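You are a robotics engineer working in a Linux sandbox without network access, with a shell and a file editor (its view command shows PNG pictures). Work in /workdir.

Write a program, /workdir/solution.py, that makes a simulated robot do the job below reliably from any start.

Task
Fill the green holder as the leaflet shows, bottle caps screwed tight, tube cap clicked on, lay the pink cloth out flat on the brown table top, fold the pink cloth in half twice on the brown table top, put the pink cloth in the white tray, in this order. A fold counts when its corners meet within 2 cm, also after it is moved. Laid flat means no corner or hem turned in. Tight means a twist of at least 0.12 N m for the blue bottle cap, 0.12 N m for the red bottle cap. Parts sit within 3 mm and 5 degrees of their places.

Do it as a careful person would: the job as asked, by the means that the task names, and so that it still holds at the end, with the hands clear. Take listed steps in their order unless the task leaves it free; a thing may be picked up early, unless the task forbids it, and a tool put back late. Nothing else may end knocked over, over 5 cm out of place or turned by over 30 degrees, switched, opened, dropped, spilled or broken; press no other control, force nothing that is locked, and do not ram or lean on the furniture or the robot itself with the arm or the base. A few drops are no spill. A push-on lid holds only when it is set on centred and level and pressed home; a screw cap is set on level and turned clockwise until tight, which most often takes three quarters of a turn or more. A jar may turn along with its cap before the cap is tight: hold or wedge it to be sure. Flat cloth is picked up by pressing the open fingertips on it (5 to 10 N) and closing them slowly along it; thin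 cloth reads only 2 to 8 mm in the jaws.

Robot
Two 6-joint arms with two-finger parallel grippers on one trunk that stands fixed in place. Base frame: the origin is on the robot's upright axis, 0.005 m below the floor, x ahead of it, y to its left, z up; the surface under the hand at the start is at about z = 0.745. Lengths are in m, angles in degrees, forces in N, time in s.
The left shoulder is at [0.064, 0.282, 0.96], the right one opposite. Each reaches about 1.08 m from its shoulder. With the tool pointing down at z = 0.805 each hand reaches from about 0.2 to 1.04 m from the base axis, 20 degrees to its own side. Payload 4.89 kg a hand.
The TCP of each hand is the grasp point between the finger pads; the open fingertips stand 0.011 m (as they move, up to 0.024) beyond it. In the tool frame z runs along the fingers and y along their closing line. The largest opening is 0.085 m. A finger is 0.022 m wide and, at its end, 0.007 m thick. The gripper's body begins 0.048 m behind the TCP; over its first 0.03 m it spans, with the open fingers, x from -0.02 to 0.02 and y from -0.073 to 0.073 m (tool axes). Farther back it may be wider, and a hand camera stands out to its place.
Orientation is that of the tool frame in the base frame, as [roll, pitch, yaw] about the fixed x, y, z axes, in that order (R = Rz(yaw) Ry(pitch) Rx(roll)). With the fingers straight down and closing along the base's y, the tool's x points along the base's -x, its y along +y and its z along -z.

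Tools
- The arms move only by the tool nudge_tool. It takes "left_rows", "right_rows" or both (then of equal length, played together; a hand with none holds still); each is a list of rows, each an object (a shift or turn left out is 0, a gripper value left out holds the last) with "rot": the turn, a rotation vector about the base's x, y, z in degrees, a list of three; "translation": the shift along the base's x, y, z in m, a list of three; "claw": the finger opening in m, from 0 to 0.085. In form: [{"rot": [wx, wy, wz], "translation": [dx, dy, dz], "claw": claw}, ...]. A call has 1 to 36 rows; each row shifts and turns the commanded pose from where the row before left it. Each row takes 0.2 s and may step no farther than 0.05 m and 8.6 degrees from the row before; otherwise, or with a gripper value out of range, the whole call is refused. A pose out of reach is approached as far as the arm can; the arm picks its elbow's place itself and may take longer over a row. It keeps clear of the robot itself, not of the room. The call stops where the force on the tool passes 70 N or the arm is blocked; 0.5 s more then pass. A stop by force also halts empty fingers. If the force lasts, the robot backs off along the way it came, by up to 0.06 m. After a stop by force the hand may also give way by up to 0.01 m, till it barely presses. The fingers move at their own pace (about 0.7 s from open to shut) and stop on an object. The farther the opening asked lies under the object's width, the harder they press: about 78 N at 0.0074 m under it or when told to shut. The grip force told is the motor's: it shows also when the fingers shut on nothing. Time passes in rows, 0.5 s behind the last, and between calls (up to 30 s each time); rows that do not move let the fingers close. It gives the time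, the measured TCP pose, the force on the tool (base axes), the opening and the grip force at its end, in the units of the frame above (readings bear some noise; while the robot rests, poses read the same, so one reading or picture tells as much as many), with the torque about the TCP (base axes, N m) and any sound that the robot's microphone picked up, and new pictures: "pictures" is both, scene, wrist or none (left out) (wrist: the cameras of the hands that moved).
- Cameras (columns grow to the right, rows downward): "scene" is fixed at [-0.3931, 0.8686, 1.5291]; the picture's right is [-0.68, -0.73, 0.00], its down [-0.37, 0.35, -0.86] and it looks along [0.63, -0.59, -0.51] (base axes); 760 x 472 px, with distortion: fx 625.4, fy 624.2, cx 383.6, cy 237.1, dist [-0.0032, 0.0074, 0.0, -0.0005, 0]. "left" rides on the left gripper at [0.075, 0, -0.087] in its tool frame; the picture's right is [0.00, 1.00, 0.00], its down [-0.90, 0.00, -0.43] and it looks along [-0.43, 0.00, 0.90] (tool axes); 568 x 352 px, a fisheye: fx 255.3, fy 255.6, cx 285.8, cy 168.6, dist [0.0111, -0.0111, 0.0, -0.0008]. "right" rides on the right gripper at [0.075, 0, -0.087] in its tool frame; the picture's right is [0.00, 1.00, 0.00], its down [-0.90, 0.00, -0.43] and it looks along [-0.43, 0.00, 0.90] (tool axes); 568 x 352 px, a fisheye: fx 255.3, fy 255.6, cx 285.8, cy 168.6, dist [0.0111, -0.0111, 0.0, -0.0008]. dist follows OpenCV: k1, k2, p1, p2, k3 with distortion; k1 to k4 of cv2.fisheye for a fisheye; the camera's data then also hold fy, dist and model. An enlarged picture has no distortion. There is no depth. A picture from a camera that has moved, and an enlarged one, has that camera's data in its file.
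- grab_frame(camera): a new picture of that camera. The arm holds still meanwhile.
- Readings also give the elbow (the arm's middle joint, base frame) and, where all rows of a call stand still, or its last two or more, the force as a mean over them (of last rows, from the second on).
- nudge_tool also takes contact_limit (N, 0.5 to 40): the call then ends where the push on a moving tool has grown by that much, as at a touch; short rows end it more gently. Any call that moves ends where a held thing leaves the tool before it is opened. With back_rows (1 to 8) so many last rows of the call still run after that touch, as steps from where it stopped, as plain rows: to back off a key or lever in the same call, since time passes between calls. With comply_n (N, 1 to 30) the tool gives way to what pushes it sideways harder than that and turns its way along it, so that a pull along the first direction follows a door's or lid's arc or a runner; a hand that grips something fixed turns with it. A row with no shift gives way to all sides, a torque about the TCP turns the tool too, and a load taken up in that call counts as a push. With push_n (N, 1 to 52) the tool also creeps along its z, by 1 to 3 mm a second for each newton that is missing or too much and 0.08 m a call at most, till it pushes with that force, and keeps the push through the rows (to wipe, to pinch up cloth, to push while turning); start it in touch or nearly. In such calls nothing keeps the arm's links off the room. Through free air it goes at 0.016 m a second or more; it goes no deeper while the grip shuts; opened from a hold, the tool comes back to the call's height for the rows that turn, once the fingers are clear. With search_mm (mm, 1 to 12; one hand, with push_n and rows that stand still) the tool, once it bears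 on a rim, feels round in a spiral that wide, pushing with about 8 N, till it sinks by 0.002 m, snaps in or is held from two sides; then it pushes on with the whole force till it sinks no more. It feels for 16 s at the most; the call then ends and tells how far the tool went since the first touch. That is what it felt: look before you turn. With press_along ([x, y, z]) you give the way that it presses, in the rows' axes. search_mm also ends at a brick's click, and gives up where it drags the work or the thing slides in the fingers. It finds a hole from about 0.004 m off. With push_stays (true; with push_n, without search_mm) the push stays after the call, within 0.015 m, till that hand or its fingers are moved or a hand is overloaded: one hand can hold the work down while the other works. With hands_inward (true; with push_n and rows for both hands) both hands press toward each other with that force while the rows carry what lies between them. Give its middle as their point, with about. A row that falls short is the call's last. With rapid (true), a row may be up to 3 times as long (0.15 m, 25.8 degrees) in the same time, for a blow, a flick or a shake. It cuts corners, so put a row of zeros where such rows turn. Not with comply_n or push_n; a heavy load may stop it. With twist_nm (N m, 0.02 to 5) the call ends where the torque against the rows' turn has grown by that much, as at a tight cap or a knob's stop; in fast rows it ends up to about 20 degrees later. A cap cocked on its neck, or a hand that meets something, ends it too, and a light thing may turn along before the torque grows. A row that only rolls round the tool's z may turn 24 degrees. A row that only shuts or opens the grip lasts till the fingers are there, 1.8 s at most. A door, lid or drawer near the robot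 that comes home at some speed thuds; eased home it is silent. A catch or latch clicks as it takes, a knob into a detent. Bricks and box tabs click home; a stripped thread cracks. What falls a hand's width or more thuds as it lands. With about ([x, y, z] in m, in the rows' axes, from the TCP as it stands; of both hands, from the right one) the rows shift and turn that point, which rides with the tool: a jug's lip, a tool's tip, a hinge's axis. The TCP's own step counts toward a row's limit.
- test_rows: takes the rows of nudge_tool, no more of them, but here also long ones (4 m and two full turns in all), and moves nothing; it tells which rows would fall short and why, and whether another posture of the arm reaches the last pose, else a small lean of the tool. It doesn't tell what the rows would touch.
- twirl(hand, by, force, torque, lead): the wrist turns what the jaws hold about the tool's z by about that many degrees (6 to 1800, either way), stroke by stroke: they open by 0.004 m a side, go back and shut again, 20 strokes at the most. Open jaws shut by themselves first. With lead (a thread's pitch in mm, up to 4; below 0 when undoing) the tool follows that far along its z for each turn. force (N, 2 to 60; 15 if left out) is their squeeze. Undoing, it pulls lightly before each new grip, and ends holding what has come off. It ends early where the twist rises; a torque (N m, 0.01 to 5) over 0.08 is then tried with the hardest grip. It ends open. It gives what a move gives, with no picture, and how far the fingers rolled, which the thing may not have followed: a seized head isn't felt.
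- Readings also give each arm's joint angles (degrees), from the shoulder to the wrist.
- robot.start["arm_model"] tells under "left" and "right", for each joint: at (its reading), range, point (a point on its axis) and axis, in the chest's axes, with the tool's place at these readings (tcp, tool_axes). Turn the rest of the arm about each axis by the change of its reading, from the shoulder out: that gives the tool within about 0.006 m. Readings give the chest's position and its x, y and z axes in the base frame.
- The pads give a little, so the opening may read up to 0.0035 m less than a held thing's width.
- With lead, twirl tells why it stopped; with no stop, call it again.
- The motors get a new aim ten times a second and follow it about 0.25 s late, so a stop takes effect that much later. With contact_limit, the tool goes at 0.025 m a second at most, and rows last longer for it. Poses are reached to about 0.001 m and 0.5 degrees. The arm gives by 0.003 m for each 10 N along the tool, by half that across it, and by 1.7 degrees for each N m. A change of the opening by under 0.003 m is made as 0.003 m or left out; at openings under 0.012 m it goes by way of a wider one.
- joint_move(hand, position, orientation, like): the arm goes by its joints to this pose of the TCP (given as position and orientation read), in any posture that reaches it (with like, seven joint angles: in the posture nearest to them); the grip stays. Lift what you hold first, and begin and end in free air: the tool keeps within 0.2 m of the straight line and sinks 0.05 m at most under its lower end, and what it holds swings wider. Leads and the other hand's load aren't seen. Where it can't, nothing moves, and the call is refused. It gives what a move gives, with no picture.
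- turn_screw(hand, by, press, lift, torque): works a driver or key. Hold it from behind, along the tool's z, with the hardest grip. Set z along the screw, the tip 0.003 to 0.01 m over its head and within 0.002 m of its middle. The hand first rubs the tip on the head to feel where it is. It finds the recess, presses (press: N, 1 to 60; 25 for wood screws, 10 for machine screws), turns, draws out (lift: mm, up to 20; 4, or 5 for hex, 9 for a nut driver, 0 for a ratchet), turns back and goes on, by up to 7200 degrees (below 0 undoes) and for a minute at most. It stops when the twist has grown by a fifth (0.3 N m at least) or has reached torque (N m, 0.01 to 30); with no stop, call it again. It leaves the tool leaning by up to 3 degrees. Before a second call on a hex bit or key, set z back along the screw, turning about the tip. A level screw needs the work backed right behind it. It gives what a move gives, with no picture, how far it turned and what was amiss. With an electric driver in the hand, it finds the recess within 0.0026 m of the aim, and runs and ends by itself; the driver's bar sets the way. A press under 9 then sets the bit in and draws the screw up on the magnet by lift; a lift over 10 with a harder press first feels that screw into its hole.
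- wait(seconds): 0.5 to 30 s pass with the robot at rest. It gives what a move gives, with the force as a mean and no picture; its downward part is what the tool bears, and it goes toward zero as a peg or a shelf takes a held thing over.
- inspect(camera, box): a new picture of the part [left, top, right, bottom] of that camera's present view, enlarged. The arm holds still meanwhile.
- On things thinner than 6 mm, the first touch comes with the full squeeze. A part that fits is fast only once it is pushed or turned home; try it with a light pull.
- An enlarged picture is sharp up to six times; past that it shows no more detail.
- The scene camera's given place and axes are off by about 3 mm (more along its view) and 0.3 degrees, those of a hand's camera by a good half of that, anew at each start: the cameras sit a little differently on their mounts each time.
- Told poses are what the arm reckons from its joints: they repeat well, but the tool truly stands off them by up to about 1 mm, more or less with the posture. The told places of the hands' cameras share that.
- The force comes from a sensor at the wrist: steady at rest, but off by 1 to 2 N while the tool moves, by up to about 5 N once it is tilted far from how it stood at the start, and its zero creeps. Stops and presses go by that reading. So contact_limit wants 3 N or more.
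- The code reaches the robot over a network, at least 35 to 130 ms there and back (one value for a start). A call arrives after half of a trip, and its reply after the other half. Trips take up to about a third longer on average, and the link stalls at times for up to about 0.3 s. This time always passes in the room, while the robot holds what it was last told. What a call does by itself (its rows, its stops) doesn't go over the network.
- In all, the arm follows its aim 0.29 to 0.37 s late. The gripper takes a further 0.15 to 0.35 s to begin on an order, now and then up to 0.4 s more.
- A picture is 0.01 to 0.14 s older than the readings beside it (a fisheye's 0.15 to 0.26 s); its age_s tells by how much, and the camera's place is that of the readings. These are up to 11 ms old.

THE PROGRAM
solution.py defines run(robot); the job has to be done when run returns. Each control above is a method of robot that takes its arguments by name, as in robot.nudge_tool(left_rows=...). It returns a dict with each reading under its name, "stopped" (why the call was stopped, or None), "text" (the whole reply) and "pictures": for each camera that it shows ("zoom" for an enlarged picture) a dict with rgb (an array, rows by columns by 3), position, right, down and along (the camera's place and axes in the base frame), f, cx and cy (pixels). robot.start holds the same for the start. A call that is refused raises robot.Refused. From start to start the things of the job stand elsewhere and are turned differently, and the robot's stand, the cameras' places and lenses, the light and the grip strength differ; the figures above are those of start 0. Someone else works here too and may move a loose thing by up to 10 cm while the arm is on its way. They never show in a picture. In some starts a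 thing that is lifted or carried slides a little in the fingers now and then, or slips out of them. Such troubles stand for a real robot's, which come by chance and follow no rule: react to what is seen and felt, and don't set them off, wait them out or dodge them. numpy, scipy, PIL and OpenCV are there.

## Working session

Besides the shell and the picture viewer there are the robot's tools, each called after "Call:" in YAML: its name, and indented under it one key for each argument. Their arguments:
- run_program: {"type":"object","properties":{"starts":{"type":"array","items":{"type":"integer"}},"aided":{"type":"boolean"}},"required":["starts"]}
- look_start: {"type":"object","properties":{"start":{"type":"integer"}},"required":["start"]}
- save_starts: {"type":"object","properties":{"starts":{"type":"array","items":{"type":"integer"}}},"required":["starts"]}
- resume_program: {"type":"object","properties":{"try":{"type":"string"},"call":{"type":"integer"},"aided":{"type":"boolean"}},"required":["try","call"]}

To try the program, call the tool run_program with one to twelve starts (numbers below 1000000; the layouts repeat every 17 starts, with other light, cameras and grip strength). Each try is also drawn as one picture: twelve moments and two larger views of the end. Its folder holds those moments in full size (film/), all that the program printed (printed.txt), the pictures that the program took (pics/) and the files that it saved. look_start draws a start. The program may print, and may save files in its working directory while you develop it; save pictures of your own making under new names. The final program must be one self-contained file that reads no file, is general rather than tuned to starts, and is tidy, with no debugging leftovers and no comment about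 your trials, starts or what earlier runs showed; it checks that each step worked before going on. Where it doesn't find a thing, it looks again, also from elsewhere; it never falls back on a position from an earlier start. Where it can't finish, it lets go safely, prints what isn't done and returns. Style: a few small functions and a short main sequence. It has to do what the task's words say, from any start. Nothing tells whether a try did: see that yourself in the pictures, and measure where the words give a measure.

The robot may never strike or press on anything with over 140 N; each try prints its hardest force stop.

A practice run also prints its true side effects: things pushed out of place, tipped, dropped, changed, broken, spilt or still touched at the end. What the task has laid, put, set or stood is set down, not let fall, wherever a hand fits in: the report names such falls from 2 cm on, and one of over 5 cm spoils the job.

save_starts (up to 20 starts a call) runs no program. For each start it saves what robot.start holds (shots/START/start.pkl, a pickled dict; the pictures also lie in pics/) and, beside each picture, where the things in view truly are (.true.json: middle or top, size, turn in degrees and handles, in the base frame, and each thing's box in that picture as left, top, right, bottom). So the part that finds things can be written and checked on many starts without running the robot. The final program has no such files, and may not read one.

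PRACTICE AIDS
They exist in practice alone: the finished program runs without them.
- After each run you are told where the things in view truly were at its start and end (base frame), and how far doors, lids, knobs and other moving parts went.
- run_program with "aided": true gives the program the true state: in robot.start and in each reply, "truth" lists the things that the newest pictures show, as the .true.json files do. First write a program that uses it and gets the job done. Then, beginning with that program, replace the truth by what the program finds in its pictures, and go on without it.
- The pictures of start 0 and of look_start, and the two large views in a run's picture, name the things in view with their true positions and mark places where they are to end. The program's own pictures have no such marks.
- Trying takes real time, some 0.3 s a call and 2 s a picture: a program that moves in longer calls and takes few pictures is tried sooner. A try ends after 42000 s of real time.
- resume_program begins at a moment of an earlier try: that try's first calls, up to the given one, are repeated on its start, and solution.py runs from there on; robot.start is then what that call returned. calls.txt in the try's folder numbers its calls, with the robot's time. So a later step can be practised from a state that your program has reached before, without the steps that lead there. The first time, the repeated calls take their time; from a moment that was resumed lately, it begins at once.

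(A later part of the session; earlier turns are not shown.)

```bash
cd /workdir && cat src/00*.py src/10_motion.py src/20_vision.py
```

```text
"""Fill the wiping-kit holder, then spread the pink cloth, fold it twice and lay it in the tray."""
import functools
import itertools
from dataclasses import dataclass

import cv2
import numpy as np
from scipy import ndimage
from scipy.optimize import least_squares
from scipy.spatial import ConvexHull, KDTree
from scipy.spatial.transform import Rotation

HANDS = ("left", "right")
X, Y, Z = np.eye(3)
DOWN = np.diag([-1.0, 1.0, -1.0])
OPEN = 0.085


class Trouble(Exception):
    """A step did not work out."""


# ---------------------------------------------------------------- geometry

def unit(v):
    v = np.asarray(v, float)
    return v / np.maximum(np.linalg.norm(v, axis=-1, keepdims=True), 1e-12)


def norm(v):
    return np.linalg.norm(v, axis=-1)


def turn(axis, degrees):
    return Rotation.from_rotvec(unit(axis) * np.radians(degrees)).as_matrix()


def rotvec(matrix):
    return Rotation.from_matrix(matrix).as_rotvec(degrees=True)


def heading(v):
    return np.degrees(np.arctan2(v[1], v[0]))


def level(degrees):
    return np.array([np.cos(np.radians(degrees)), np.sin(np.radians(degrees)), 0.0])


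def wrap(degrees, period=360):
    return (degrees + period / 2) % period - period / 2


def at_height(point, z):
    return np.array([point[0], point[1], z])


class Pose:
    """A rigid frame: position p and rotation matrix R."""

    def __init__(self, p=(0, 0, 0), R=None):
        self.p = np.array(p, float)
        self.R = np.eye(3) if R is None else np.array(R, float)

    def __matmul__(self, other):
        return Pose(self(other.p), self.R @ other.R)

    def __call__(self, points):
        return np.asarray(points, float) @ self.R.T + self.p

    def inv(self):
        return Pose(-self.p @ self.R, self.R.T)

    def shifted(self, by):
        return Pose(self.p + by, self.R)

    def varied(self, step):
        """Shifted by step[:3] and turned about its origin by the rotation vector step[3:]."""
        return Pose(self.p + step[:3], Rotation.from_rotvec(step[3:]).as_matrix() @ self.R)

    def toward(self, other, share):
        spin = Rotation.from_matrix(other.R @ self.R.T).as_rotvec()
        return self.varied(np.r_[other.p - self.p, spin] * share)


def hand_down(point, camera_side, lean=0.0):
    """Fingers down at a point, the camera toward a heading; lean tips the wrist away from the camera."""
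    return Pose(point, turn(Z, camera_side + 180) @ turn(Y, lean) @ DOWN)


# ---------------------------------------------------------------- arms

class Arm:
    """Closed-form reach and wrist roll of one arm, with the elbow up."""

    def __init__(self, model, chest):
        points, axes = np.array(model["point"]) + chest, np.array(model["axis"])
        gap = lambda a, b, axis: norm(np.cross(b - a, unit(axis)))
        self.base = at_height(points[0], points[1][2])
        self.longest = gap(points[1], points[3], axes[1]) + gap(points[3], points[4], axes[1])
        self.offset = (points[5] - self.base) @ unit(axes[1])
        self.wrist = gap(points[5], points[6], axes[6])
        self.flange = gap(points[5], model["tcp"] + chest, axes[5])

    def wrist_axis(self, p, along):
        centre = p - self.flange * along - self.base
        out = heading(centre) - np.degrees(np.arcsin(np.clip(self.offset / norm(centre[:2]), -1, 1)))
        axis = np.cross(along, level(out + 90))
        knuckle = centre - self.wrist * unit(axis)
        return axis, np.hypot(knuckle @ level(out), knuckle[2])

    def roll(self, pose):
        back = -self.wrist_axis(pose.p, pose.R[:, 2])[0]
        return np.degrees(np.arctan2(np.cross(back, pose.R[:, 0]) @ pose.R[:, 2], back @ pose.R[:, 0]))

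    def reaches(self, pose, spare=0.006):
        axis, span = self.wrist_axis(pose.p, pose.R[:, 2])
        return 0.25 < span < self.longest - spare and norm(axis) > 0.35 and abs(self.roll(pose)) < 171

    def within_reach(self, pose):
        """The pose, drawn toward the arm's base if it lies too far out."""
        for _ in range(3):
            excess = self.wrist_axis(pose.p, pose.R[:, 2])[1] - self.longest + 0.004
            if excess > 0:
                pose = pose.shifted(unit(at_height(self.base - pose.p, 0)) * excess)
        return pose

    def between(self, start, end, share):
        """A pose on the way from start to end that keeps the wrist roll inside its range."""
        p = start.p + (end.p - start.p) * share
        along = unit(start.R[:, 2] * (1 - share) + end.R[:, 2] * share)
        roll = self.roll(start) * (1 - share) + self.roll(end) * share
        x = turn(along, roll) @ -unit(self.wrist_axis(p, along)[0])
        return Pose(p, np.c_[x, np.cross(along, x), along])


def resample(paths, step, degrees):
    """Spread rows evenly over dense paths (one per hand), so that no row is longer than asked."""
    lengths = [[max(norm(b.p - a.p) / step, norm(rotvec(b.R @ a.R.T)) / degrees)
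                for a, b in zip(path, path[1:])] for path in paths.values()]
    run = np.r_[0, np.cumsum(np.max(lengths, axis=0) + 1e-9)]
    marks = np.interp(np.linspace(0, run[-1], int(np.ceil(run[-1])) + 1), run, np.arange(len(run)))
    index = np.minimum(marks.astype(int), len(run) - 2)
    return {hand: [path[i].toward(path[i + 1], mark - i) for i, mark in zip(index, marks)]
            for hand, path in paths.items()}


def rows_along(path):
    return [{"translation": (b.p - a.p).tolist(), "rot": rotvec(b.R @ a.R.T).tolist()} for a, b in zip(path, path[1:])]


class Rig:
    """The robot with its latest readings, and moves given as poses."""

    def __init__(self, robot):
        self.robot = robot
        self.reading = dict(robot.start)
        chest = np.array(robot.start["chest position"])
        self.arm = {hand: Arm(robot.start["arm_model"][hand], chest) for hand in HANDS}
        self.mount, self.browns, self.heard = {hand: Pose() for hand in HANDS}, {}, ""

    def call(self, control, **arguments):
        reply = getattr(self.robot, control)(**arguments)
        self.reading.update(reply)
        self.heard += str(reply.get("heard", ""))
        return reply

    def pose(self, hand):
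        angles = self.reading[hand + "_orientation"]
        return Pose(self.reading[hand + "_position"], Rotation.from_euler("xyz", angles, degrees=True).as_matrix())

    def width(self, hand):
        return self.reading[hand + "_gripper_width"]

    def force(self, hand):
        return np.array(self.reading[hand + "_wrist_force"])

    def rows(self, rows, **options):
        """Play rows for one or both hands; tells why they were stopped, or None."""
        for first in range(0, max(map(len, rows.values())), 36):
            part = {hand + "_rows": each[first:first + 36] for hand, each in rows.items()}
            reply = self.call("nudge_tool", **part, **options)
            if reply["stopped"] or "out of reach" in reply["text"]:
                return reply["stopped"] or "out of reach"
        return None

    def follow(self, paths, step=0.045, degrees=8.0, claw=None, rest=0, **options):
        """Run the hands together through dense lists of poses, from where they stand."""
        paths = resample({hand: [self.pose(hand)] + list(path) for hand, path in paths.items()}, step, degrees)
        rows = {hand: rows_along([start, *map(self.arm[hand].within_reach, way)]) + [{}] * rest
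                for hand, (start, *way) in paths.items()}
        if claw is not None:
            for each in rows.values():
                each[0]["claw"] = float(min(claw, OPEN))
        return self.rows(rows, **options)

    def route(self, hand, *stops):
        legs = zip((self.pose(hand),) + stops, stops)
        return [self.arm[hand].between(a, b, share) for a, b in legs for share in np.linspace(0, 1, 13)[1:]]

    def move(self, hand, *stops, **options):
        return self.follow({hand: self.route(hand, *stops)}, **options)

    def move_both(self, stops, **options):
        return self.follow({hand: self.route(hand, *each) for hand, each in stops.items()}, **options)

    def shift(self, hand, by, **options):
        return self.follow({hand: [self.pose(hand).shifted(by)]}, **options)

    def can_move(self, stops):
        """Whether the arms would get through the poses, clear of each other."""
        rows = {hand + "_rows": rows_along([self.pose(hand)] + self.route(hand, *each)[3::4]) for hand, each in stops.items()}
        return "fall short" not in self.robot.test_rows(**rows)["text"]

    def grip(self, hands, width, **options):
        return self.rows({hand: [{"claw": float(np.clip(width, 0, OPEN))}] for hand in hands}, **options)


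# ---------------------------------------------------------------- pictures

# Hues as (log red/green, log blue/green), counted from the hue of the brown table top; shade deepens them.
HUES = {"brown": [(0, 0), (-0.04, 0.06)], "white": [(-0.22, 0.24), (-0.17, 0.13), (-0.28, 0.08)],
        "pink": [(0.03, 0.32), (0.1, 0.23)], "yellow": [(-0.06, -0.55), (0, -1.1)], "orange": [(0.48, -0.62), (0.5, -1.0)],
        "red": [(0.5, 0.2), (0.85, -0.15), (0.92, -0.55)], "purple": [(0.08, 0.7), (0.33, 1.05)],
        "blue": [(-0.52, 0.65), (-0.7, 0.85)], "teal": [(-0.83, 0.28)], "green": [(-0.55, -0.05), (-0.95, -0.3)]}
COLOURS = list(HUES) + ["black"]
CAMERA = Pose([0.075, 0, -0.087], np.c_[Y, unit([-0.9026, 0, -0.4305]), unit([-0.4305, 0, 0.9026])])
FREE_VIEW = 17.0


class View:
    """An enlarged (distortion-free) picture of a hand camera, with the colour of each pixel."""

    def __init__(self, rig, hand, picture):
        self.mount, self.hand = rig.mount, hand
        self.tool, self.opening = rig.pose(hand), rig.width(hand)
        axes = np.c_[picture["right"], picture["down"], picture["along"]]
        self.told = Pose(picture["position"], Rotation.from_matrix(axes).as_matrix())
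        self.f, self.middle = picture["f"], np.array([picture["cx"], picture["cy"]])
        self.rgb = np.asarray(picture["rgb"], np.float32)
        self.shape = self.rgb.shape[:2]
        self.hidden = shadow(self, self.tool, fingers(self.opening))
        self.classify(rig.browns)

    @property
    def camera(self):
        return self.told @ self.mount[self.hand]

    def classify(self, browns):
        logs = np.log(cv2.GaussianBlur(self.rgb, (0, 0), 1.0) + 4)
        tones = np.dstack([logs[..., [0, 2]] - logs[..., [1]], logs.mean(axis=2)])
        some = tones[::4, ::4][self.hidden[::4, ::4] == 0]
        brown = browns.get(self.hand, np.array([0.2, -0.28, 4.5]))
        for reach in (0.1, 0.08) if self.hand in browns else (0.2, 0.14, 0.1, 0.08):
            near = (norm(some[:, :2] - brown[:2]) < reach) & (some[:, 2] > 3.7)
            if near.mean() > 0.06:
                brown = np.median(some[near], axis=0)
        if near.mean() > 0.35:
            browns[self.hand] = brown
        self.hue, self.light = np.float32(tones - brown)[..., :2], tones[..., 2] - brown[2]
        gaps = [np.min([norm(self.hue - np.float32(hue)) for hue in hues], axis=0) for hues in HUES.values()]
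        self.colours = np.argmin(gaps, axis=0)
        dark = self.light < np.where(self.mask("white"), -0.55, -1.0)
        self.colours[dark & self.mask("brown", "white", "pink")] = COLOURS.index("black")

    def mask(self, *names):
        return np.isin(self.colours, [COLOURS.index(name) for name in names])

    def pixels(self, points):
        local = self.camera.inv()(points)
        return local[..., :2] / np.maximum(local[..., 2:], 1e-3) * self.f + self.middle

    def on_plane(self, pixels, z):
        camera = self.camera
        rays = np.c_[(np.reshape(pixels, (-1, 2)) - self.middle) / self.f, np.ones(np.size(pixels) // 2)] @ camera.R.T
        return camera.p + rays * (z - camera.p[2]) / np.minimum(rays[:, 2:], -0.02)

    def holds(self, pixels, margin=2):
        return np.all((pixels >= margin) & (pixels < np.array(self.shape[::-1]) - 1 - margin), axis=-1)


def picture(rig, hand, points):
    """An enlarged picture that takes in the given points, as far as the camera sees them."""
    lens = rig.robot.start["pictures"][hand]
    local = (rig.pose(hand) @ CAMERA).inv()(points)
    angle = np.minimum(np.arctan2(norm(local[:, :2]), local[:, 2]), 1.0)
    spots = unit(local[:, :2]) * angle[:, None] * lens["f"] + [lens["cx"], lens["cy"]]
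    size = np.array(lens["rgb"].shape[1::-1])
    low = np.clip(spots.min(axis=0), 0, size - 60)
    high = np.clip(spots.max(axis=0), low + 60, size)
    reply = rig.call("inspect", camera=hand, box=[int(v) for v in (*low, *high)])
    return View(rig, hand, reply["pictures"]["zoom"])


def ring(centre, radius):
    return np.array([centre + radius * level(angle) for angle in range(0, 360, 30)])


def viewpoint(arm, target, height, side=180.0):
    """A reachable hand pose whose camera sees the target, clear of the fingers, from about overhead."""
    for back in np.arange(0, 0.6, 0.02):
        eye = target + height * Z + back * unit(at_height(arm.base - target, 0))
        along = unit(target - eye)
        right = unit(np.cross(along, level(side)))
        pose = Pose(eye, turn(right, -FREE_VIEW) @ np.c_[right, np.cross(along, right), along]) @ CAMERA.inv()
        if arm.reaches(pose):
            return pose
    raise Trouble("a place to look at is out of reach")


def outlines(mask, least):
    """Outer contours of the mask's patches of at least so many pixels, the largest first."""
    found = cv2.findContours(mask.astype(np.uint8), cv2.RETR_EXTERNAL, cv2.CHAIN_APPROX_NONE)[0]
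    found = sorted(found, key=cv2.contourArea, reverse=True)
    return [each[:, 0].astype(float) for each in found if cv2.contourArea(each) >= least]cat: 'src/00*.py': No such file or directory
```

```bash
cd /workdir && cat src/60_cloth.py src/70_spread.py exp/f5.py exp/fx.py exp/c0.py exp/res.py
```

```text
# ---------------------------------------------------------------- the cloth's outline

SIDE = 0.3


@dataclass
class Corner:
    """A pointed place of the outline, with the straight stretches that leave it."""
    index: int
    p: np.ndarray
    inward: np.ndarray
    angle: float
    blunt: float
    runs: tuple

    @property
    def flaw(self):
        return abs(self.angle - 85) / 12 + self.blunt / 0.006 + sum(20 / len(run) for run in self.runs)


class Outline:
    """The cloth's edge as seen from above: anticlockwise points a millimetre apart."""

    def __init__(self, points):
        if np.sum(np.cross(points, np.roll(points, -1, axis=0))[:, 2]) < 0:
            points = points[::-1]
        loop = ndimage.gaussian_filter1d(points, 1.0, axis=0, mode="wrap")
        loop = np.r_[loop, loop[:1]]
        run = np.r_[0, np.cumsum(norm(np.diff(loop, axis=0)))]
        self.points = np.stack([np.interp(np.arange(0, run[-1], 0.001), run, axis) for axis in loop.T], axis=1)
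        moments = cv2.moments(np.float32(self.points[:, :2] * 1000))
        self.open = moments["m00"] * 1e-6 / SIDE ** 2
        self.centre = np.r_[np.array([moments["m10"], moments["m01"]]) / moments["m00"] / 1000, points[0, 2]]
        self.corners = self.find_corners()

    def find_corners(self):
        ahead, behind = (unit(np.roll(self.points, n, axis=0) - self.points) for n in (-14, 14))
        bend = 180 - np.degrees(np.arctan2(np.cross(ahead, behind)[:, 2], np.sum(ahead * behind, axis=1))) % 360
        peaks = np.flatnonzero((bend > 40) & (bend == ndimage.maximum_filter1d(bend, 21, mode="wrap")))
        return sorted((self.corner_at(index) for index in peaks), key=lambda corner: corner.flaw)

    def corner_at(self, index):
        legs = [self.points[(index + way * np.arange(320)) % len(self.points)] for way in (1, -1)]
        ways = [unit(leg[18:26].mean(axis=0) - leg[4:12].mean(axis=0)) for leg in legs]
        feet = [leg[4:26].mean(axis=0) for leg in legs]
        along = np.linalg.lstsq(np.c_[ways[0], -ways[1]], feet[1] - feet[0], rcond=None)[0]
        blunt = norm(self.points - feet[0] - along[0] * ways[0]).min()
        point = feet[0] + along[0] * ways[0] if blunt < 0.004 else self.points[index]
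        angle = np.degrees(np.arccos(np.clip(ways[0] @ ways[1], -1, 1)))
        return Corner(index, point, unit(ways[0] + ways[1]), angle, blunt, tuple(straight_part(leg) for leg in legs))

    def whole_edges(self):
        """Pairs of square corners, anticlockwise, with a straight side of the cloth between them; the best first."""
        found = []
        for a, b in itertools.permutations([corner for corner in self.corners if 55 < corner.angle < 112], 2):
            side = np.roll(self.points, -a.index, axis=0)[:(b.index - a.index) % len(self.points)]
            bow, short = norm(np.cross(side - a.p, unit(b.p - a.p))).max(), SIDE - norm(b.p - a.p)
            if bow < 0.025 and -0.02 < short < 0.04:
                found.append((a.flaw + b.flaw + max(short, 0) / 0.015 + bow / 0.01, a, b))
        return [pair for _, *pair in sorted(found, key=lambda each: each[0])]


def straight_part(leg):
    """The start of a stretch of outline, up to its first kink or clear bend."""
    index = np.arange(16, len(leg) - 10)
    before, after = unit(leg[index] - leg[index - 10]), unit(leg[index + 10] - leg[index])
    overall = unit(leg[index] - leg[0])
    ends = (np.sum(before * after, axis=1) < np.cos(np.radians(24))) | (np.sum(overall * after, axis=1) < np.cos(np.radians(32)))
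    return leg[:index[ends.argmax()] + 5] if ends.any() else leg


def cloth_in(view, z):
    pink = cv2.morphologyEx(view.mask("pink").astype(np.uint8), cv2.MORPH_OPEN, np.ones((3, 3), np.uint8))
    found = outlines(pink, 400)
    return Outline(view.on_plane(found[0], z + 0.002)) if found else None


# ---------------------------------------------------------------- handling the cloth

FRONT = -0.34
LANE = -0.02
PINCH = 0.04
INSET = 0.028
ROUNDS = 12
FLAT = 0.9
# Ways of the fingertips, as (x, z) in the table's frame.
OVER_EDGE = ((-0.25, 0.31), (FRONT - 0.06, 0.3), (FRONT - 0.05, 0.05), (-0.2, 0.035))
TOWARD_ROBOT = ((-0.12, 0.32), (0.0, 0.31), (-0.02, 0.25), (-0.26, 0.04), (FRONT + 0.03, 0.004))


def at_least(pose, z):
    return pose.shifted(Z * max(0, z - pose.p[2]))


def park(rig, scene, *hands):
    aside = {"left": 0.36, "right": -0.36}
    rig.move_both({hand: (at_least(rig.pose(hand), scene.z + 0.17), hand_down(scene.table([-0.33, aside[hand], 0.25]), 180))
                   for hand in hands})


def see_cloth(rig, scene, whole=True):
    """The cloth's outline from above."""
    target = scene.table([-0.16, LANE, 0])
    for height, radius in ((0.38, 0.25), (0.5, 0.45)):
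        rig.move(HAND, at_least(rig.pose(HAND), scene.z + 0.12), viewpoint(rig.arm[HAND], target, height), claw=OPEN, rest=1)
        view = picture(rig, HAND, ring(target, radius))
        outline = cloth_in(view, scene.z)
        if outline and (not whole or view.holds(view.pixels(outline.points)).all()):
            break
    if not outline:
        raise Trouble("the pink cloth was not found")
    return outline


def stance(rig, scene, hand, point, side):
    """The most upright pose with the fingertips at a point and the camera to a side, and what it costs."""
    for lean in (0, 10, -10, 20, -20, 30, -30, 40, -40):
        pose = hand_down(point, side, lean)
        pose = pose.shifted(0.009 * abs(np.sin(np.radians(lean))) * Z - pose.R[:, 2] * fingertip(0))
        if rig.arm[hand].reaches(pose) and scene.clearance(pose(hand_points(PINCH))) > 0.005:
            return pose, abs(lean) + abs(rig.arm[hand].roll(pose)) / 20
    return None, np.inf


def courses(rig, scene, marks):
    """Poses for the hands through marks {hand: (fingertip point, heading of the pinched ridge)}; None if there are none."""
    options = {hand: [] for hand in marks[0]}
    for hand, flip in itertools.product(options, (0, 180)):
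        poses, costs = zip(*(stance(rig, scene, hand, mark[hand][0], mark[hand][1] + flip) for mark in marks))
        if np.isfinite(sum(costs)):
            rolls = [rig.arm[hand].roll(pose) for pose in (rig.pose(hand),) * holds_cloth(rig, hand) + poses]
            options[hand] += [(np.mean(costs), poses)] * bool(np.all(abs(np.diff(rolls)) < 160))
    for choice in sorted(itertools.product(*options.values()), key=lambda choice: sum(cost for cost, _ in choice)):
        ways = {hand: poses for hand, (_, poses) in zip(options, choice)}
        if rig.can_move(ways):
            return ways
    return None


def holds_cloth(rig, *hands):
    return all(0.0007 < rig.width(hand) < 0.014 for hand in hands)


def pinch(rig, scene, ways, opening=PINCH):
    """Press the open fingertips on the cloth where the ways begin, shut them along it and lift it a little."""
    if not ways:
        raise Trouble("the hands cannot get at the cloth")
    poses = {hand: way[0] for hand, way in ways.items() if not holds_cloth(rig, hand)}
    above = {hand: (at_least(rig.pose(hand), scene.z + 0.12), pose.shifted(Z * 0.13), pose.shifted(Z * 0.03))
             for hand, pose in poses.items()}
    if rig.move_both(above, claw=opening):
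        raise Trouble("the hands were stopped on their way to the cloth")
    rig.follow({hand: [pose.shifted(Z * 0.001)] for hand, pose in poses.items()}, step=0.005, contact_limit=8)
    closing = [{}] * 2 + [{"claw": opening * share} for share in (2 / 3, 1 / 3, 0)] + [{}] * 2
    rig.rows({hand: closing for hand in poses}, push_n=7)
    rig.follow({hand: [rig.pose(hand).shifted(Z * 0.015)] for hand in poses}, step=0.01, claw=0)
    if not holds_cloth(rig, *poses):
        raise Trouble("the cloth was not caught")


def draw(rig, ways, part, **options):
    """Take the pinched cloth along a part of the ways."""
    stopped = rig.move_both({hand: way[part] for hand, way in ways.items()}, **options)
    if not holds_cloth(rig, *ways):
        raise Trouble("the cloth has slipped out")
    if stopped and "contact_limit" not in options:
        raise Trouble("the hands were stopped: " + stopped)


def smooth_off(rig, scene, *hands):
    """Open the fingers while they press on the cloth, so that they spread the pinched ridge again."""
    rig.rows({hand: [{}] * 2 + [{"claw": width} for width in (0.015, 0.03, 0.045)] for hand in hands}, push_n=5)
    rig.follow({hand: [at_least(rig.pose(hand), scene.z + 0.09)] for hand in hands}, step=0.02)


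def put_down(rig, scene):
    """Lay down whatever part of the cloth a hand still holds, over the table."""
    for hand, y in zip(HANDS, (LANE + 0.08, LANE - 0.08)):
        if holds_cloth(rig, hand):
            now = rig.pose(hand)
            rig.move(hand, at_least(now, scene.z + 0.07), Pose(scene.table([-0.12, y, 0.045]), now.R), step=0.03)
            smooth_off(rig, scene, hand)


def abreast(scene, x, y, z, span, ridges, yaw=0.0):
    """A mark for both hands side by side, at a place in the table's frame."""
    frame = scene.table @ Pose([x, y, z], turn(Z, yaw))
    return {hand: (frame(Y * sign * span / 2), heading(frame.R[:, 0]) - sign * ridges) for hand, sign in zip(HANDS, (1, -1))}


def lay_out(rig, scene, grasp, ridges, places, span, y=LANE):
    """Lift the cloth by two points, pull it taut between them and draw it through places onto the table."""
    left, right = (scene.table.inv()(grasp[hand][0]) for hand in HANDS)
    slack, (x, z) = min(norm(left - right), span) - 0.035, places[0]
    marks = [grasp, abreast(scene, *((left + right)[:2] / 4 + (x / 2, y / 2)), 0.17, slack, ridges, wrap(heading(left - right) - 90) / 2),
             abreast(scene, x, y, z, slack, ridges)] + [abreast(scene, x, y, z, span, ridges) for x, z in places]
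    ways = courses(rig, scene, marks)
    pinch(rig, scene, ways)
    draw(rig, ways, slice(1, 3))
    draw(rig, ways, slice(3, 4), step=0.004, contact_limit=4)
    short = {hand: rig.pose(hand).p - way[3].p + unit(way[2].p - way[3].p) * 0.001 for hand, way in ways.items()}
    draw(rig, {hand: [pose.shifted(short[hand]) for pose in way] for hand, way in ways.items()}, slice(4, None), step=0.03)


def at_corner(corner):
    return corner.p + corner.inward * INSET, heading(corner.inward)


def lay_by_edge(rig, scene, a, b):
    """Lay the cloth out by the corners of one side: up over the table's edge, or toward the robot."""
    if unit(b.p - a.p) @ scene.table.R[:, 1] > -0.3:
        lay_out(rig, scene, {"left": at_corner(b), "right": at_corner(a)}, 135, OVER_EDGE + ((-0.045, 0.004),), SIDE - 0.015)
    else:
        lay_out(rig, scene, {"left": at_corner(a), "right": at_corner(b)}, 45, TOWARD_ROBOT, SIDE - 0.015)
    smooth_off(rig, scene, *HANDS)


def trail(rig, scene, outline):
    """Hang the cloth from the right hand by a corner, and trail it sideways onto the table."""
    park(rig, scene, "left")
    along = heading(scene.table.R[:, 1])
    for corner in outline.corners:
        point, ridge = at_corner(corner)
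        marks = [(point, ridge), (at_height(point, scene.z + 0.15), along + wrap(ridge - along) / 2),
                 (scene.table([-0.21, 0.07, 0.44]), along), (scene.table([-0.18, -0.35, 0.04]), along)]
        ways = courses(rig, scene, [{"right": mark} for mark in marks])
        if ways:
            break
    pinch(rig, scene, ways)
    draw(rig, ways, slice(1, 3))
    rig.rows({"right": [{"translation": [0, 0, dz]} for dz in (-0.06, 0.06) * 2] + [{}] * 3}, rapid=True)
    draw(rig, ways, slice(3, 4), step=0.03)


def shake_out(rig, scene, outline):
    """Keep one corner in the right hand, and find the next one by way of a smooth triangle."""
    trail(rig, scene, outline)
    held = lambda: (rig.pose("right")(Z * fingertip(0)), heading(scene.table.R[:, 1]))
    tip = max(see_cloth(rig, scene, whole=False).corners, key=lambda corner: norm(corner.p - held()[0]))
    run = max(tip.runs, key=len)
    point = run[min(len(run) - 15, 60)]
    inward = unit(at_height(held()[0] - point, 0))
    grasp = {"left": (point + inward * INSET, heading(inward)), "right": held()}
    lay_out(rig, scene, grasp, 90, OVER_EDGE + ((-0.06, 0.035),), 0.38, LANE - 0.05)
    smooth_off(rig, scene, "left")
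    corners = [corner for corner in see_cloth(rig, scene, whole=False).corners if 0.235 < norm(corner.p - held()[0]) < 0.31]
    if not corners:
        raise Trouble("the next corner of the cloth does not show")
    corner = min(corners, key=lambda corner: corner.p @ scene.table.R[:, 0] + 0.01 * corner.flaw)
    lay_out(rig, scene, {"left": at_corner(corner), "right": held()}, 45, TOWARD_ROBOT, SIDE - 0.015)
    smooth_off(rig, scene, *HANDS)


def spread_cloth(rig, scene):
    """Lay the cloth out till its whole square shows."""
    reached = 0.0
    for attempt in range(ROUNDS):
        park(rig, scene, "right")
        outline = see_cloth(rig, scene)
        edges = outline.whole_edges() if outline.open > min(reached + 0.05, 0.75) else []
        if len(edges) >= 4 and outline.open > FLAT - 0.004 * attempt:
            return outline
        reached = outline.open if edges else 0.0
        try:
            if edges:
                lay_by_edge(rig, scene, *edges[0])
            else:
                shake_out(rig, scene, outline)
        except Trouble as trouble:
            print("Trying again:", trouble)
            put_down(rig, scene)
    raise Trouble("the pink cloth does not lie flat")
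def run(robot):
    rig=resumed(robot); scene=given_scene([0.7647,-0.0732,0.745],5); T=scene.table; a=5; x,y,_=T.R.T
    park(rig,scene,'right'); o=see_cloth(rig,scene)
    mids={h:(extreme(o,T,1,s)+extreme(o,T,-1,s))/2-0.025*s*y for h,s in (('left',1),('right',-1))}
    span=norm(mids['left']-mids['right'])
    ways={h:crease_way(mids[h],T([-0.28,-0.05+s*span/2,0]),a+90*s,-x,scene.z) for h,s in (('left',1),('right',-1))}
    log(rig.can_move(ways))
    pinch(rig,scene,ways,0.04)
    draw(rig,ways,slice(1,3),step=0.02,rest=2); sidecam(rig,T([-0.12,-0.02,0.08]),'hang')
    draw(rig,ways,slice(3,None),step=0.02); snap(rig,'left','down')
    slip_off(rig,HANDS,-x)
    park(rig,scene,'right'); o=see_cloth(rig,scene); log('FOLD1',rig.reading['time'])
    ways={'left':crease_way(o.centre,T([-0.27,-0.08,0]),a+180,-x,scene.z,side2=a+90)}
    pinch(rig,scene,ways,0.04); snap(rig,'left','pinched')
    draw(rig,ways,slice(1,3),step=0.02,rest=2); sidecam(rig,T([-0.12,-0.08,0.08]),'hang')
    draw(rig,ways,slice(3,None),step=0.02); snap(rig,'left','down')
    slip_off(rig,['left'],-x); o=see_cloth(rig,scene)
def extreme(o,T,dx,dy):
    d=T.R@[dx,dy,0]; return o.points[(o.points@d).argmax()]
def tipped(point,R):
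    return Pose(point-R[:,2]*fingertip(0),R)
def arc(p,q,side,lean0,lean1,z0,peak=0.42,end=0.008):
    axis=np.cross(Z,unit(at_height(q-p,0))); R=hand_down(p,side).R; L=norm(at_height(q-p,0))
    out=[]
    for s,h in ((0,0),(0.08,0.35),(0.25,0.72),(0.5,1),(0.75,0.72),(0.92,0.3),(1,0)):
        l=lean0+(lean1-lean0)*s
        out.append(tipped(at_height(p+(q-p)*s,z0+h*peak*L+(end*s)+0.009*abs(np.sin(np.radians(l)))*abs(R[:,1]@axis)),turn(axis,l)@R))
    return out
def snap(rig,h,tag):
    z=rig.call('inspect',camera=h,box=[160,40,410,290])['pictures']['zoom']; cv2.imwrite(f'c{len(_views):03d}.jpg',z['rgb'][...,::-1]); _views.append(0)
    cloth_truth(rig,_S[0].table,tag)
def sidecam(rig,p,tag=''):
    c=dict(position=[-0.3931,0.8686,1.5291],right=[-0.6834,-0.7301,0.0],down=[-0.3718,0.348,-0.8606],along=[0.6283,-0.5881,-0.5093])
    d=p-c['position']; u=625*np.array([d@c['right'],d@c['down']])/(d@c['along'])+[383.6,237.1]
    z=rig.call('inspect',camera='scene',box=[int(v) for v in (*(u-[80,60]),*(u+[80,60]))])['pictures']['zoom']; cv2.imwrite(f'c{len(_views):03d}.jpg',z['rgb'][...,::-1]); _views.append(0)
    cloth_truth(rig,_S[0].table,tag)
def crease_way(p,q,side,d,z0,lean=40,side2=None):
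    """pinch at p, hang, lay along d ending at q"""
    R=hand_down(p,side).R; R2=hand_down(p,side if side2 is None else side2).R; axis=np.cross(Z,d)
    return [tipped(at_height(p,z0),R),tipped(at_height(p,z0+0.16),R),tipped(at_height(q-d*0.17,z0+0.15),R2),tipped(at_height(q-d*0.14,z0+0.12),R2),
            tipped(at_height(q-d*0.03,z0+0.025),turn(axis,lean)@R2),tipped(at_height(q,z0+0.011),turn(axis,lean)@R2)]
def slip_off(rig,hands,d):
    rig.grip(hands,0.016)
    rig.follow({h:[rig.pose(h).shifted(d*0.035+Z*0.003),rig.pose(h).shifted(d*0.04+Z*0.08)] for h in hands},step=0.015)

_S=[None]
def fake_scene(rig):
    T=true_table(rig); sc=Scene(T@TABLE_FROM_HOLDER.inv()); _S[0]=sc
    pickle.dump((T.p,T.R),open('T.pkl','wb')); log('TABLE',repr(T.p),heading(T.R[:,0])); return sc
def given_scene(p,yaw):
    _S[0]=Scene(Pose(p,turn(Z,yaw))@TABLE_FROM_HOLDER.inv()); return _S[0]
_ci=cloth_in
def cloth_in(v,z):
    o=_ci(v,z); T=_S[0].table
    im=np.ascontiguousarray(v.rgb[...,::-1]).astype(np.uint8)
    if o:
      for c in o.corners:
        u=v.pixels(c.p).round().astype(int); cv2.circle(im,tuple(map(int,u)),5,(0,0,255),1); cv2.putText(im,f'{c.flaw:.1f}',(int(u[0])+5,int(u[1])),0,0.6,(0,255,255),2)
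      log('OUTLINE v',v.id,'area',round(o.open,3),'edges',[round(float(norm(a.p-b.p)),3) for a,b in o.whole_edges()],[(T.inv()(c.p)[:2].round(3).tolist(),round(c.angle),round(float(c.blunt)*1000,1),[len(r) for r in c.runs]) for c in o.corners[:5]])
    cv2.imwrite(f'c{v.id:03d}.jpg',im)
    return o
_sc=see_cloth
def see_cloth(rig,scene,*a,**k):
    _S[0]=scene; o=_sc(rig,scene,*a,**k); cloth_truth(rig,scene.table); return o
def _wrapf(name):
    f=globals()[name]
    def g(*a,**k):
        log('>>',name); return f(*a,**k)
    globals()[name]=g
for _nm in ('lay_by_edge','shake_out','lay_out'): _wrapf(_nm)
_pinch=pinch
def pinch(rig,scene,ways,*a,**k):
    try: _pinch(rig,scene,ways,*a,**k)
    finally: log('PINCH',[(h,rig.width(h),rig.reading[h+'_grip_force'],round(float(norm(rig.force(h))),1),round(rig.arm[h].roll(p[0])),round(np.degrees(np.arccos(min(1,-p[0].R[2,2]))))) for h,p in (ways or {}).items()])
_draw=draw
SNAP=[False]
def draw(rig,ways,part,**k):
    if SNAP[0]: k['pictures']='scene'
    try: return _draw(rig,ways,part,**k)
    finally:
        if 'contact_limit' in k: log('TAUT',round(float(norm(rig.pose('left')(Z*.0245)-rig.pose('right')(Z*.0245))),3),round(float(norm(rig.force('left'))),1))
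        if max(norm(rig.force(h)) for h in ways)>8: log('FORCE',[rig.force(h) for h in ways])

def resumed(robot):
    st=robot.start
    if 'arm_model' not in st or 'left' not in st.get('pictures',{}):
        st.update(robot.wait(seconds=0.5))
        st['arm_model']={'left': {'at': [2.68, 12.69, 0.0, 93.26, 105.97, 90.01, 2.64], 'range': [[-170.0, 170.0], [-95.0, 112.0], [0.0, 0.0], [2.0, 164.0], [-66.0, 273.0], [-170.0, 170.0], [-175.0, 175.0]], 'point': [[0.06, 0.42, 0.0], [0.0536, 0.2821, 0.0], [0.0536, 0.2821, 0.0], [0.153, 0.4086, 0.4146], [0.5295, 0.3911, 0.3069], [0.5235, 0.2642, 0.3069], [0.6235, 0.2595, 0.2069]], 'axis': [[0.0, 0.0, -1.0], [0.0467, 0.9989, 0.0], [0.0, 0.0, 0.0], [0.0467, 0.9989, 0.0], [-0.0467, -0.9989, 0.0], [0.9989, -0.0467, 0.0004], [-0.0004, -0.0002, 1.0]], 'slides': [False, False, False, False, False, False, False], 'tcp': [0.6235, 0.2596, 0.0649], 'tool_axes': [[-1.0, 0.0005, -0.0004], [0.0005, 1.0, 0.0002], [0.0004, 0.0002, -1.0]]}, 'right': {'at': [11.77, 4.04, 0.0, 101.62, 105.59, 90.02, 11.87], 'range': [[-170.0, 170.0], [-95.0, 112.0], [0.0, 0.0], [2.0, 164.0], [-66.0, 273.0], [-170.0, 170.0], [-175.0, 175.0]], 'point': [[0.06, -0.42, 0.0], [0.0318, -0.2849, 0.0], [0.0318, -0.2849, 0.0], [0.0879, -0.407, 0.4239], [0.4574, -0.33, 0.3182], [0.4315, -0.2057, 0.3182], [0.5293, -0.1853, 0.2181]], 'axis': [[0.0, 0.0, 1.0], [-0.204, 0.979, 0.0], [0.0, 0.0, 0.0], [-0.204, 0.979, 0.0], [0.204, -0.979, 0.0], [-0.979, -0.204, 0.0011], [-0.001, -0.0005, -1.0]], 'slides': [False, False, False, False, False, False, False], 'tcp': [0.5291, -0.1854, 0.076], 'tool_axes': [[-1.0, 0.0018, 0.001], [0.0018, 1.0, -0.0005], [-0.001, -0.0005, -1.0]]}}
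        lens=dict(f=255.3,cx=285.8,cy=168.6,rgb=np.zeros((352,568,3),np.uint8))
        st['pictures']={'left':lens,'right':lens}
    return Rig(robot)
```

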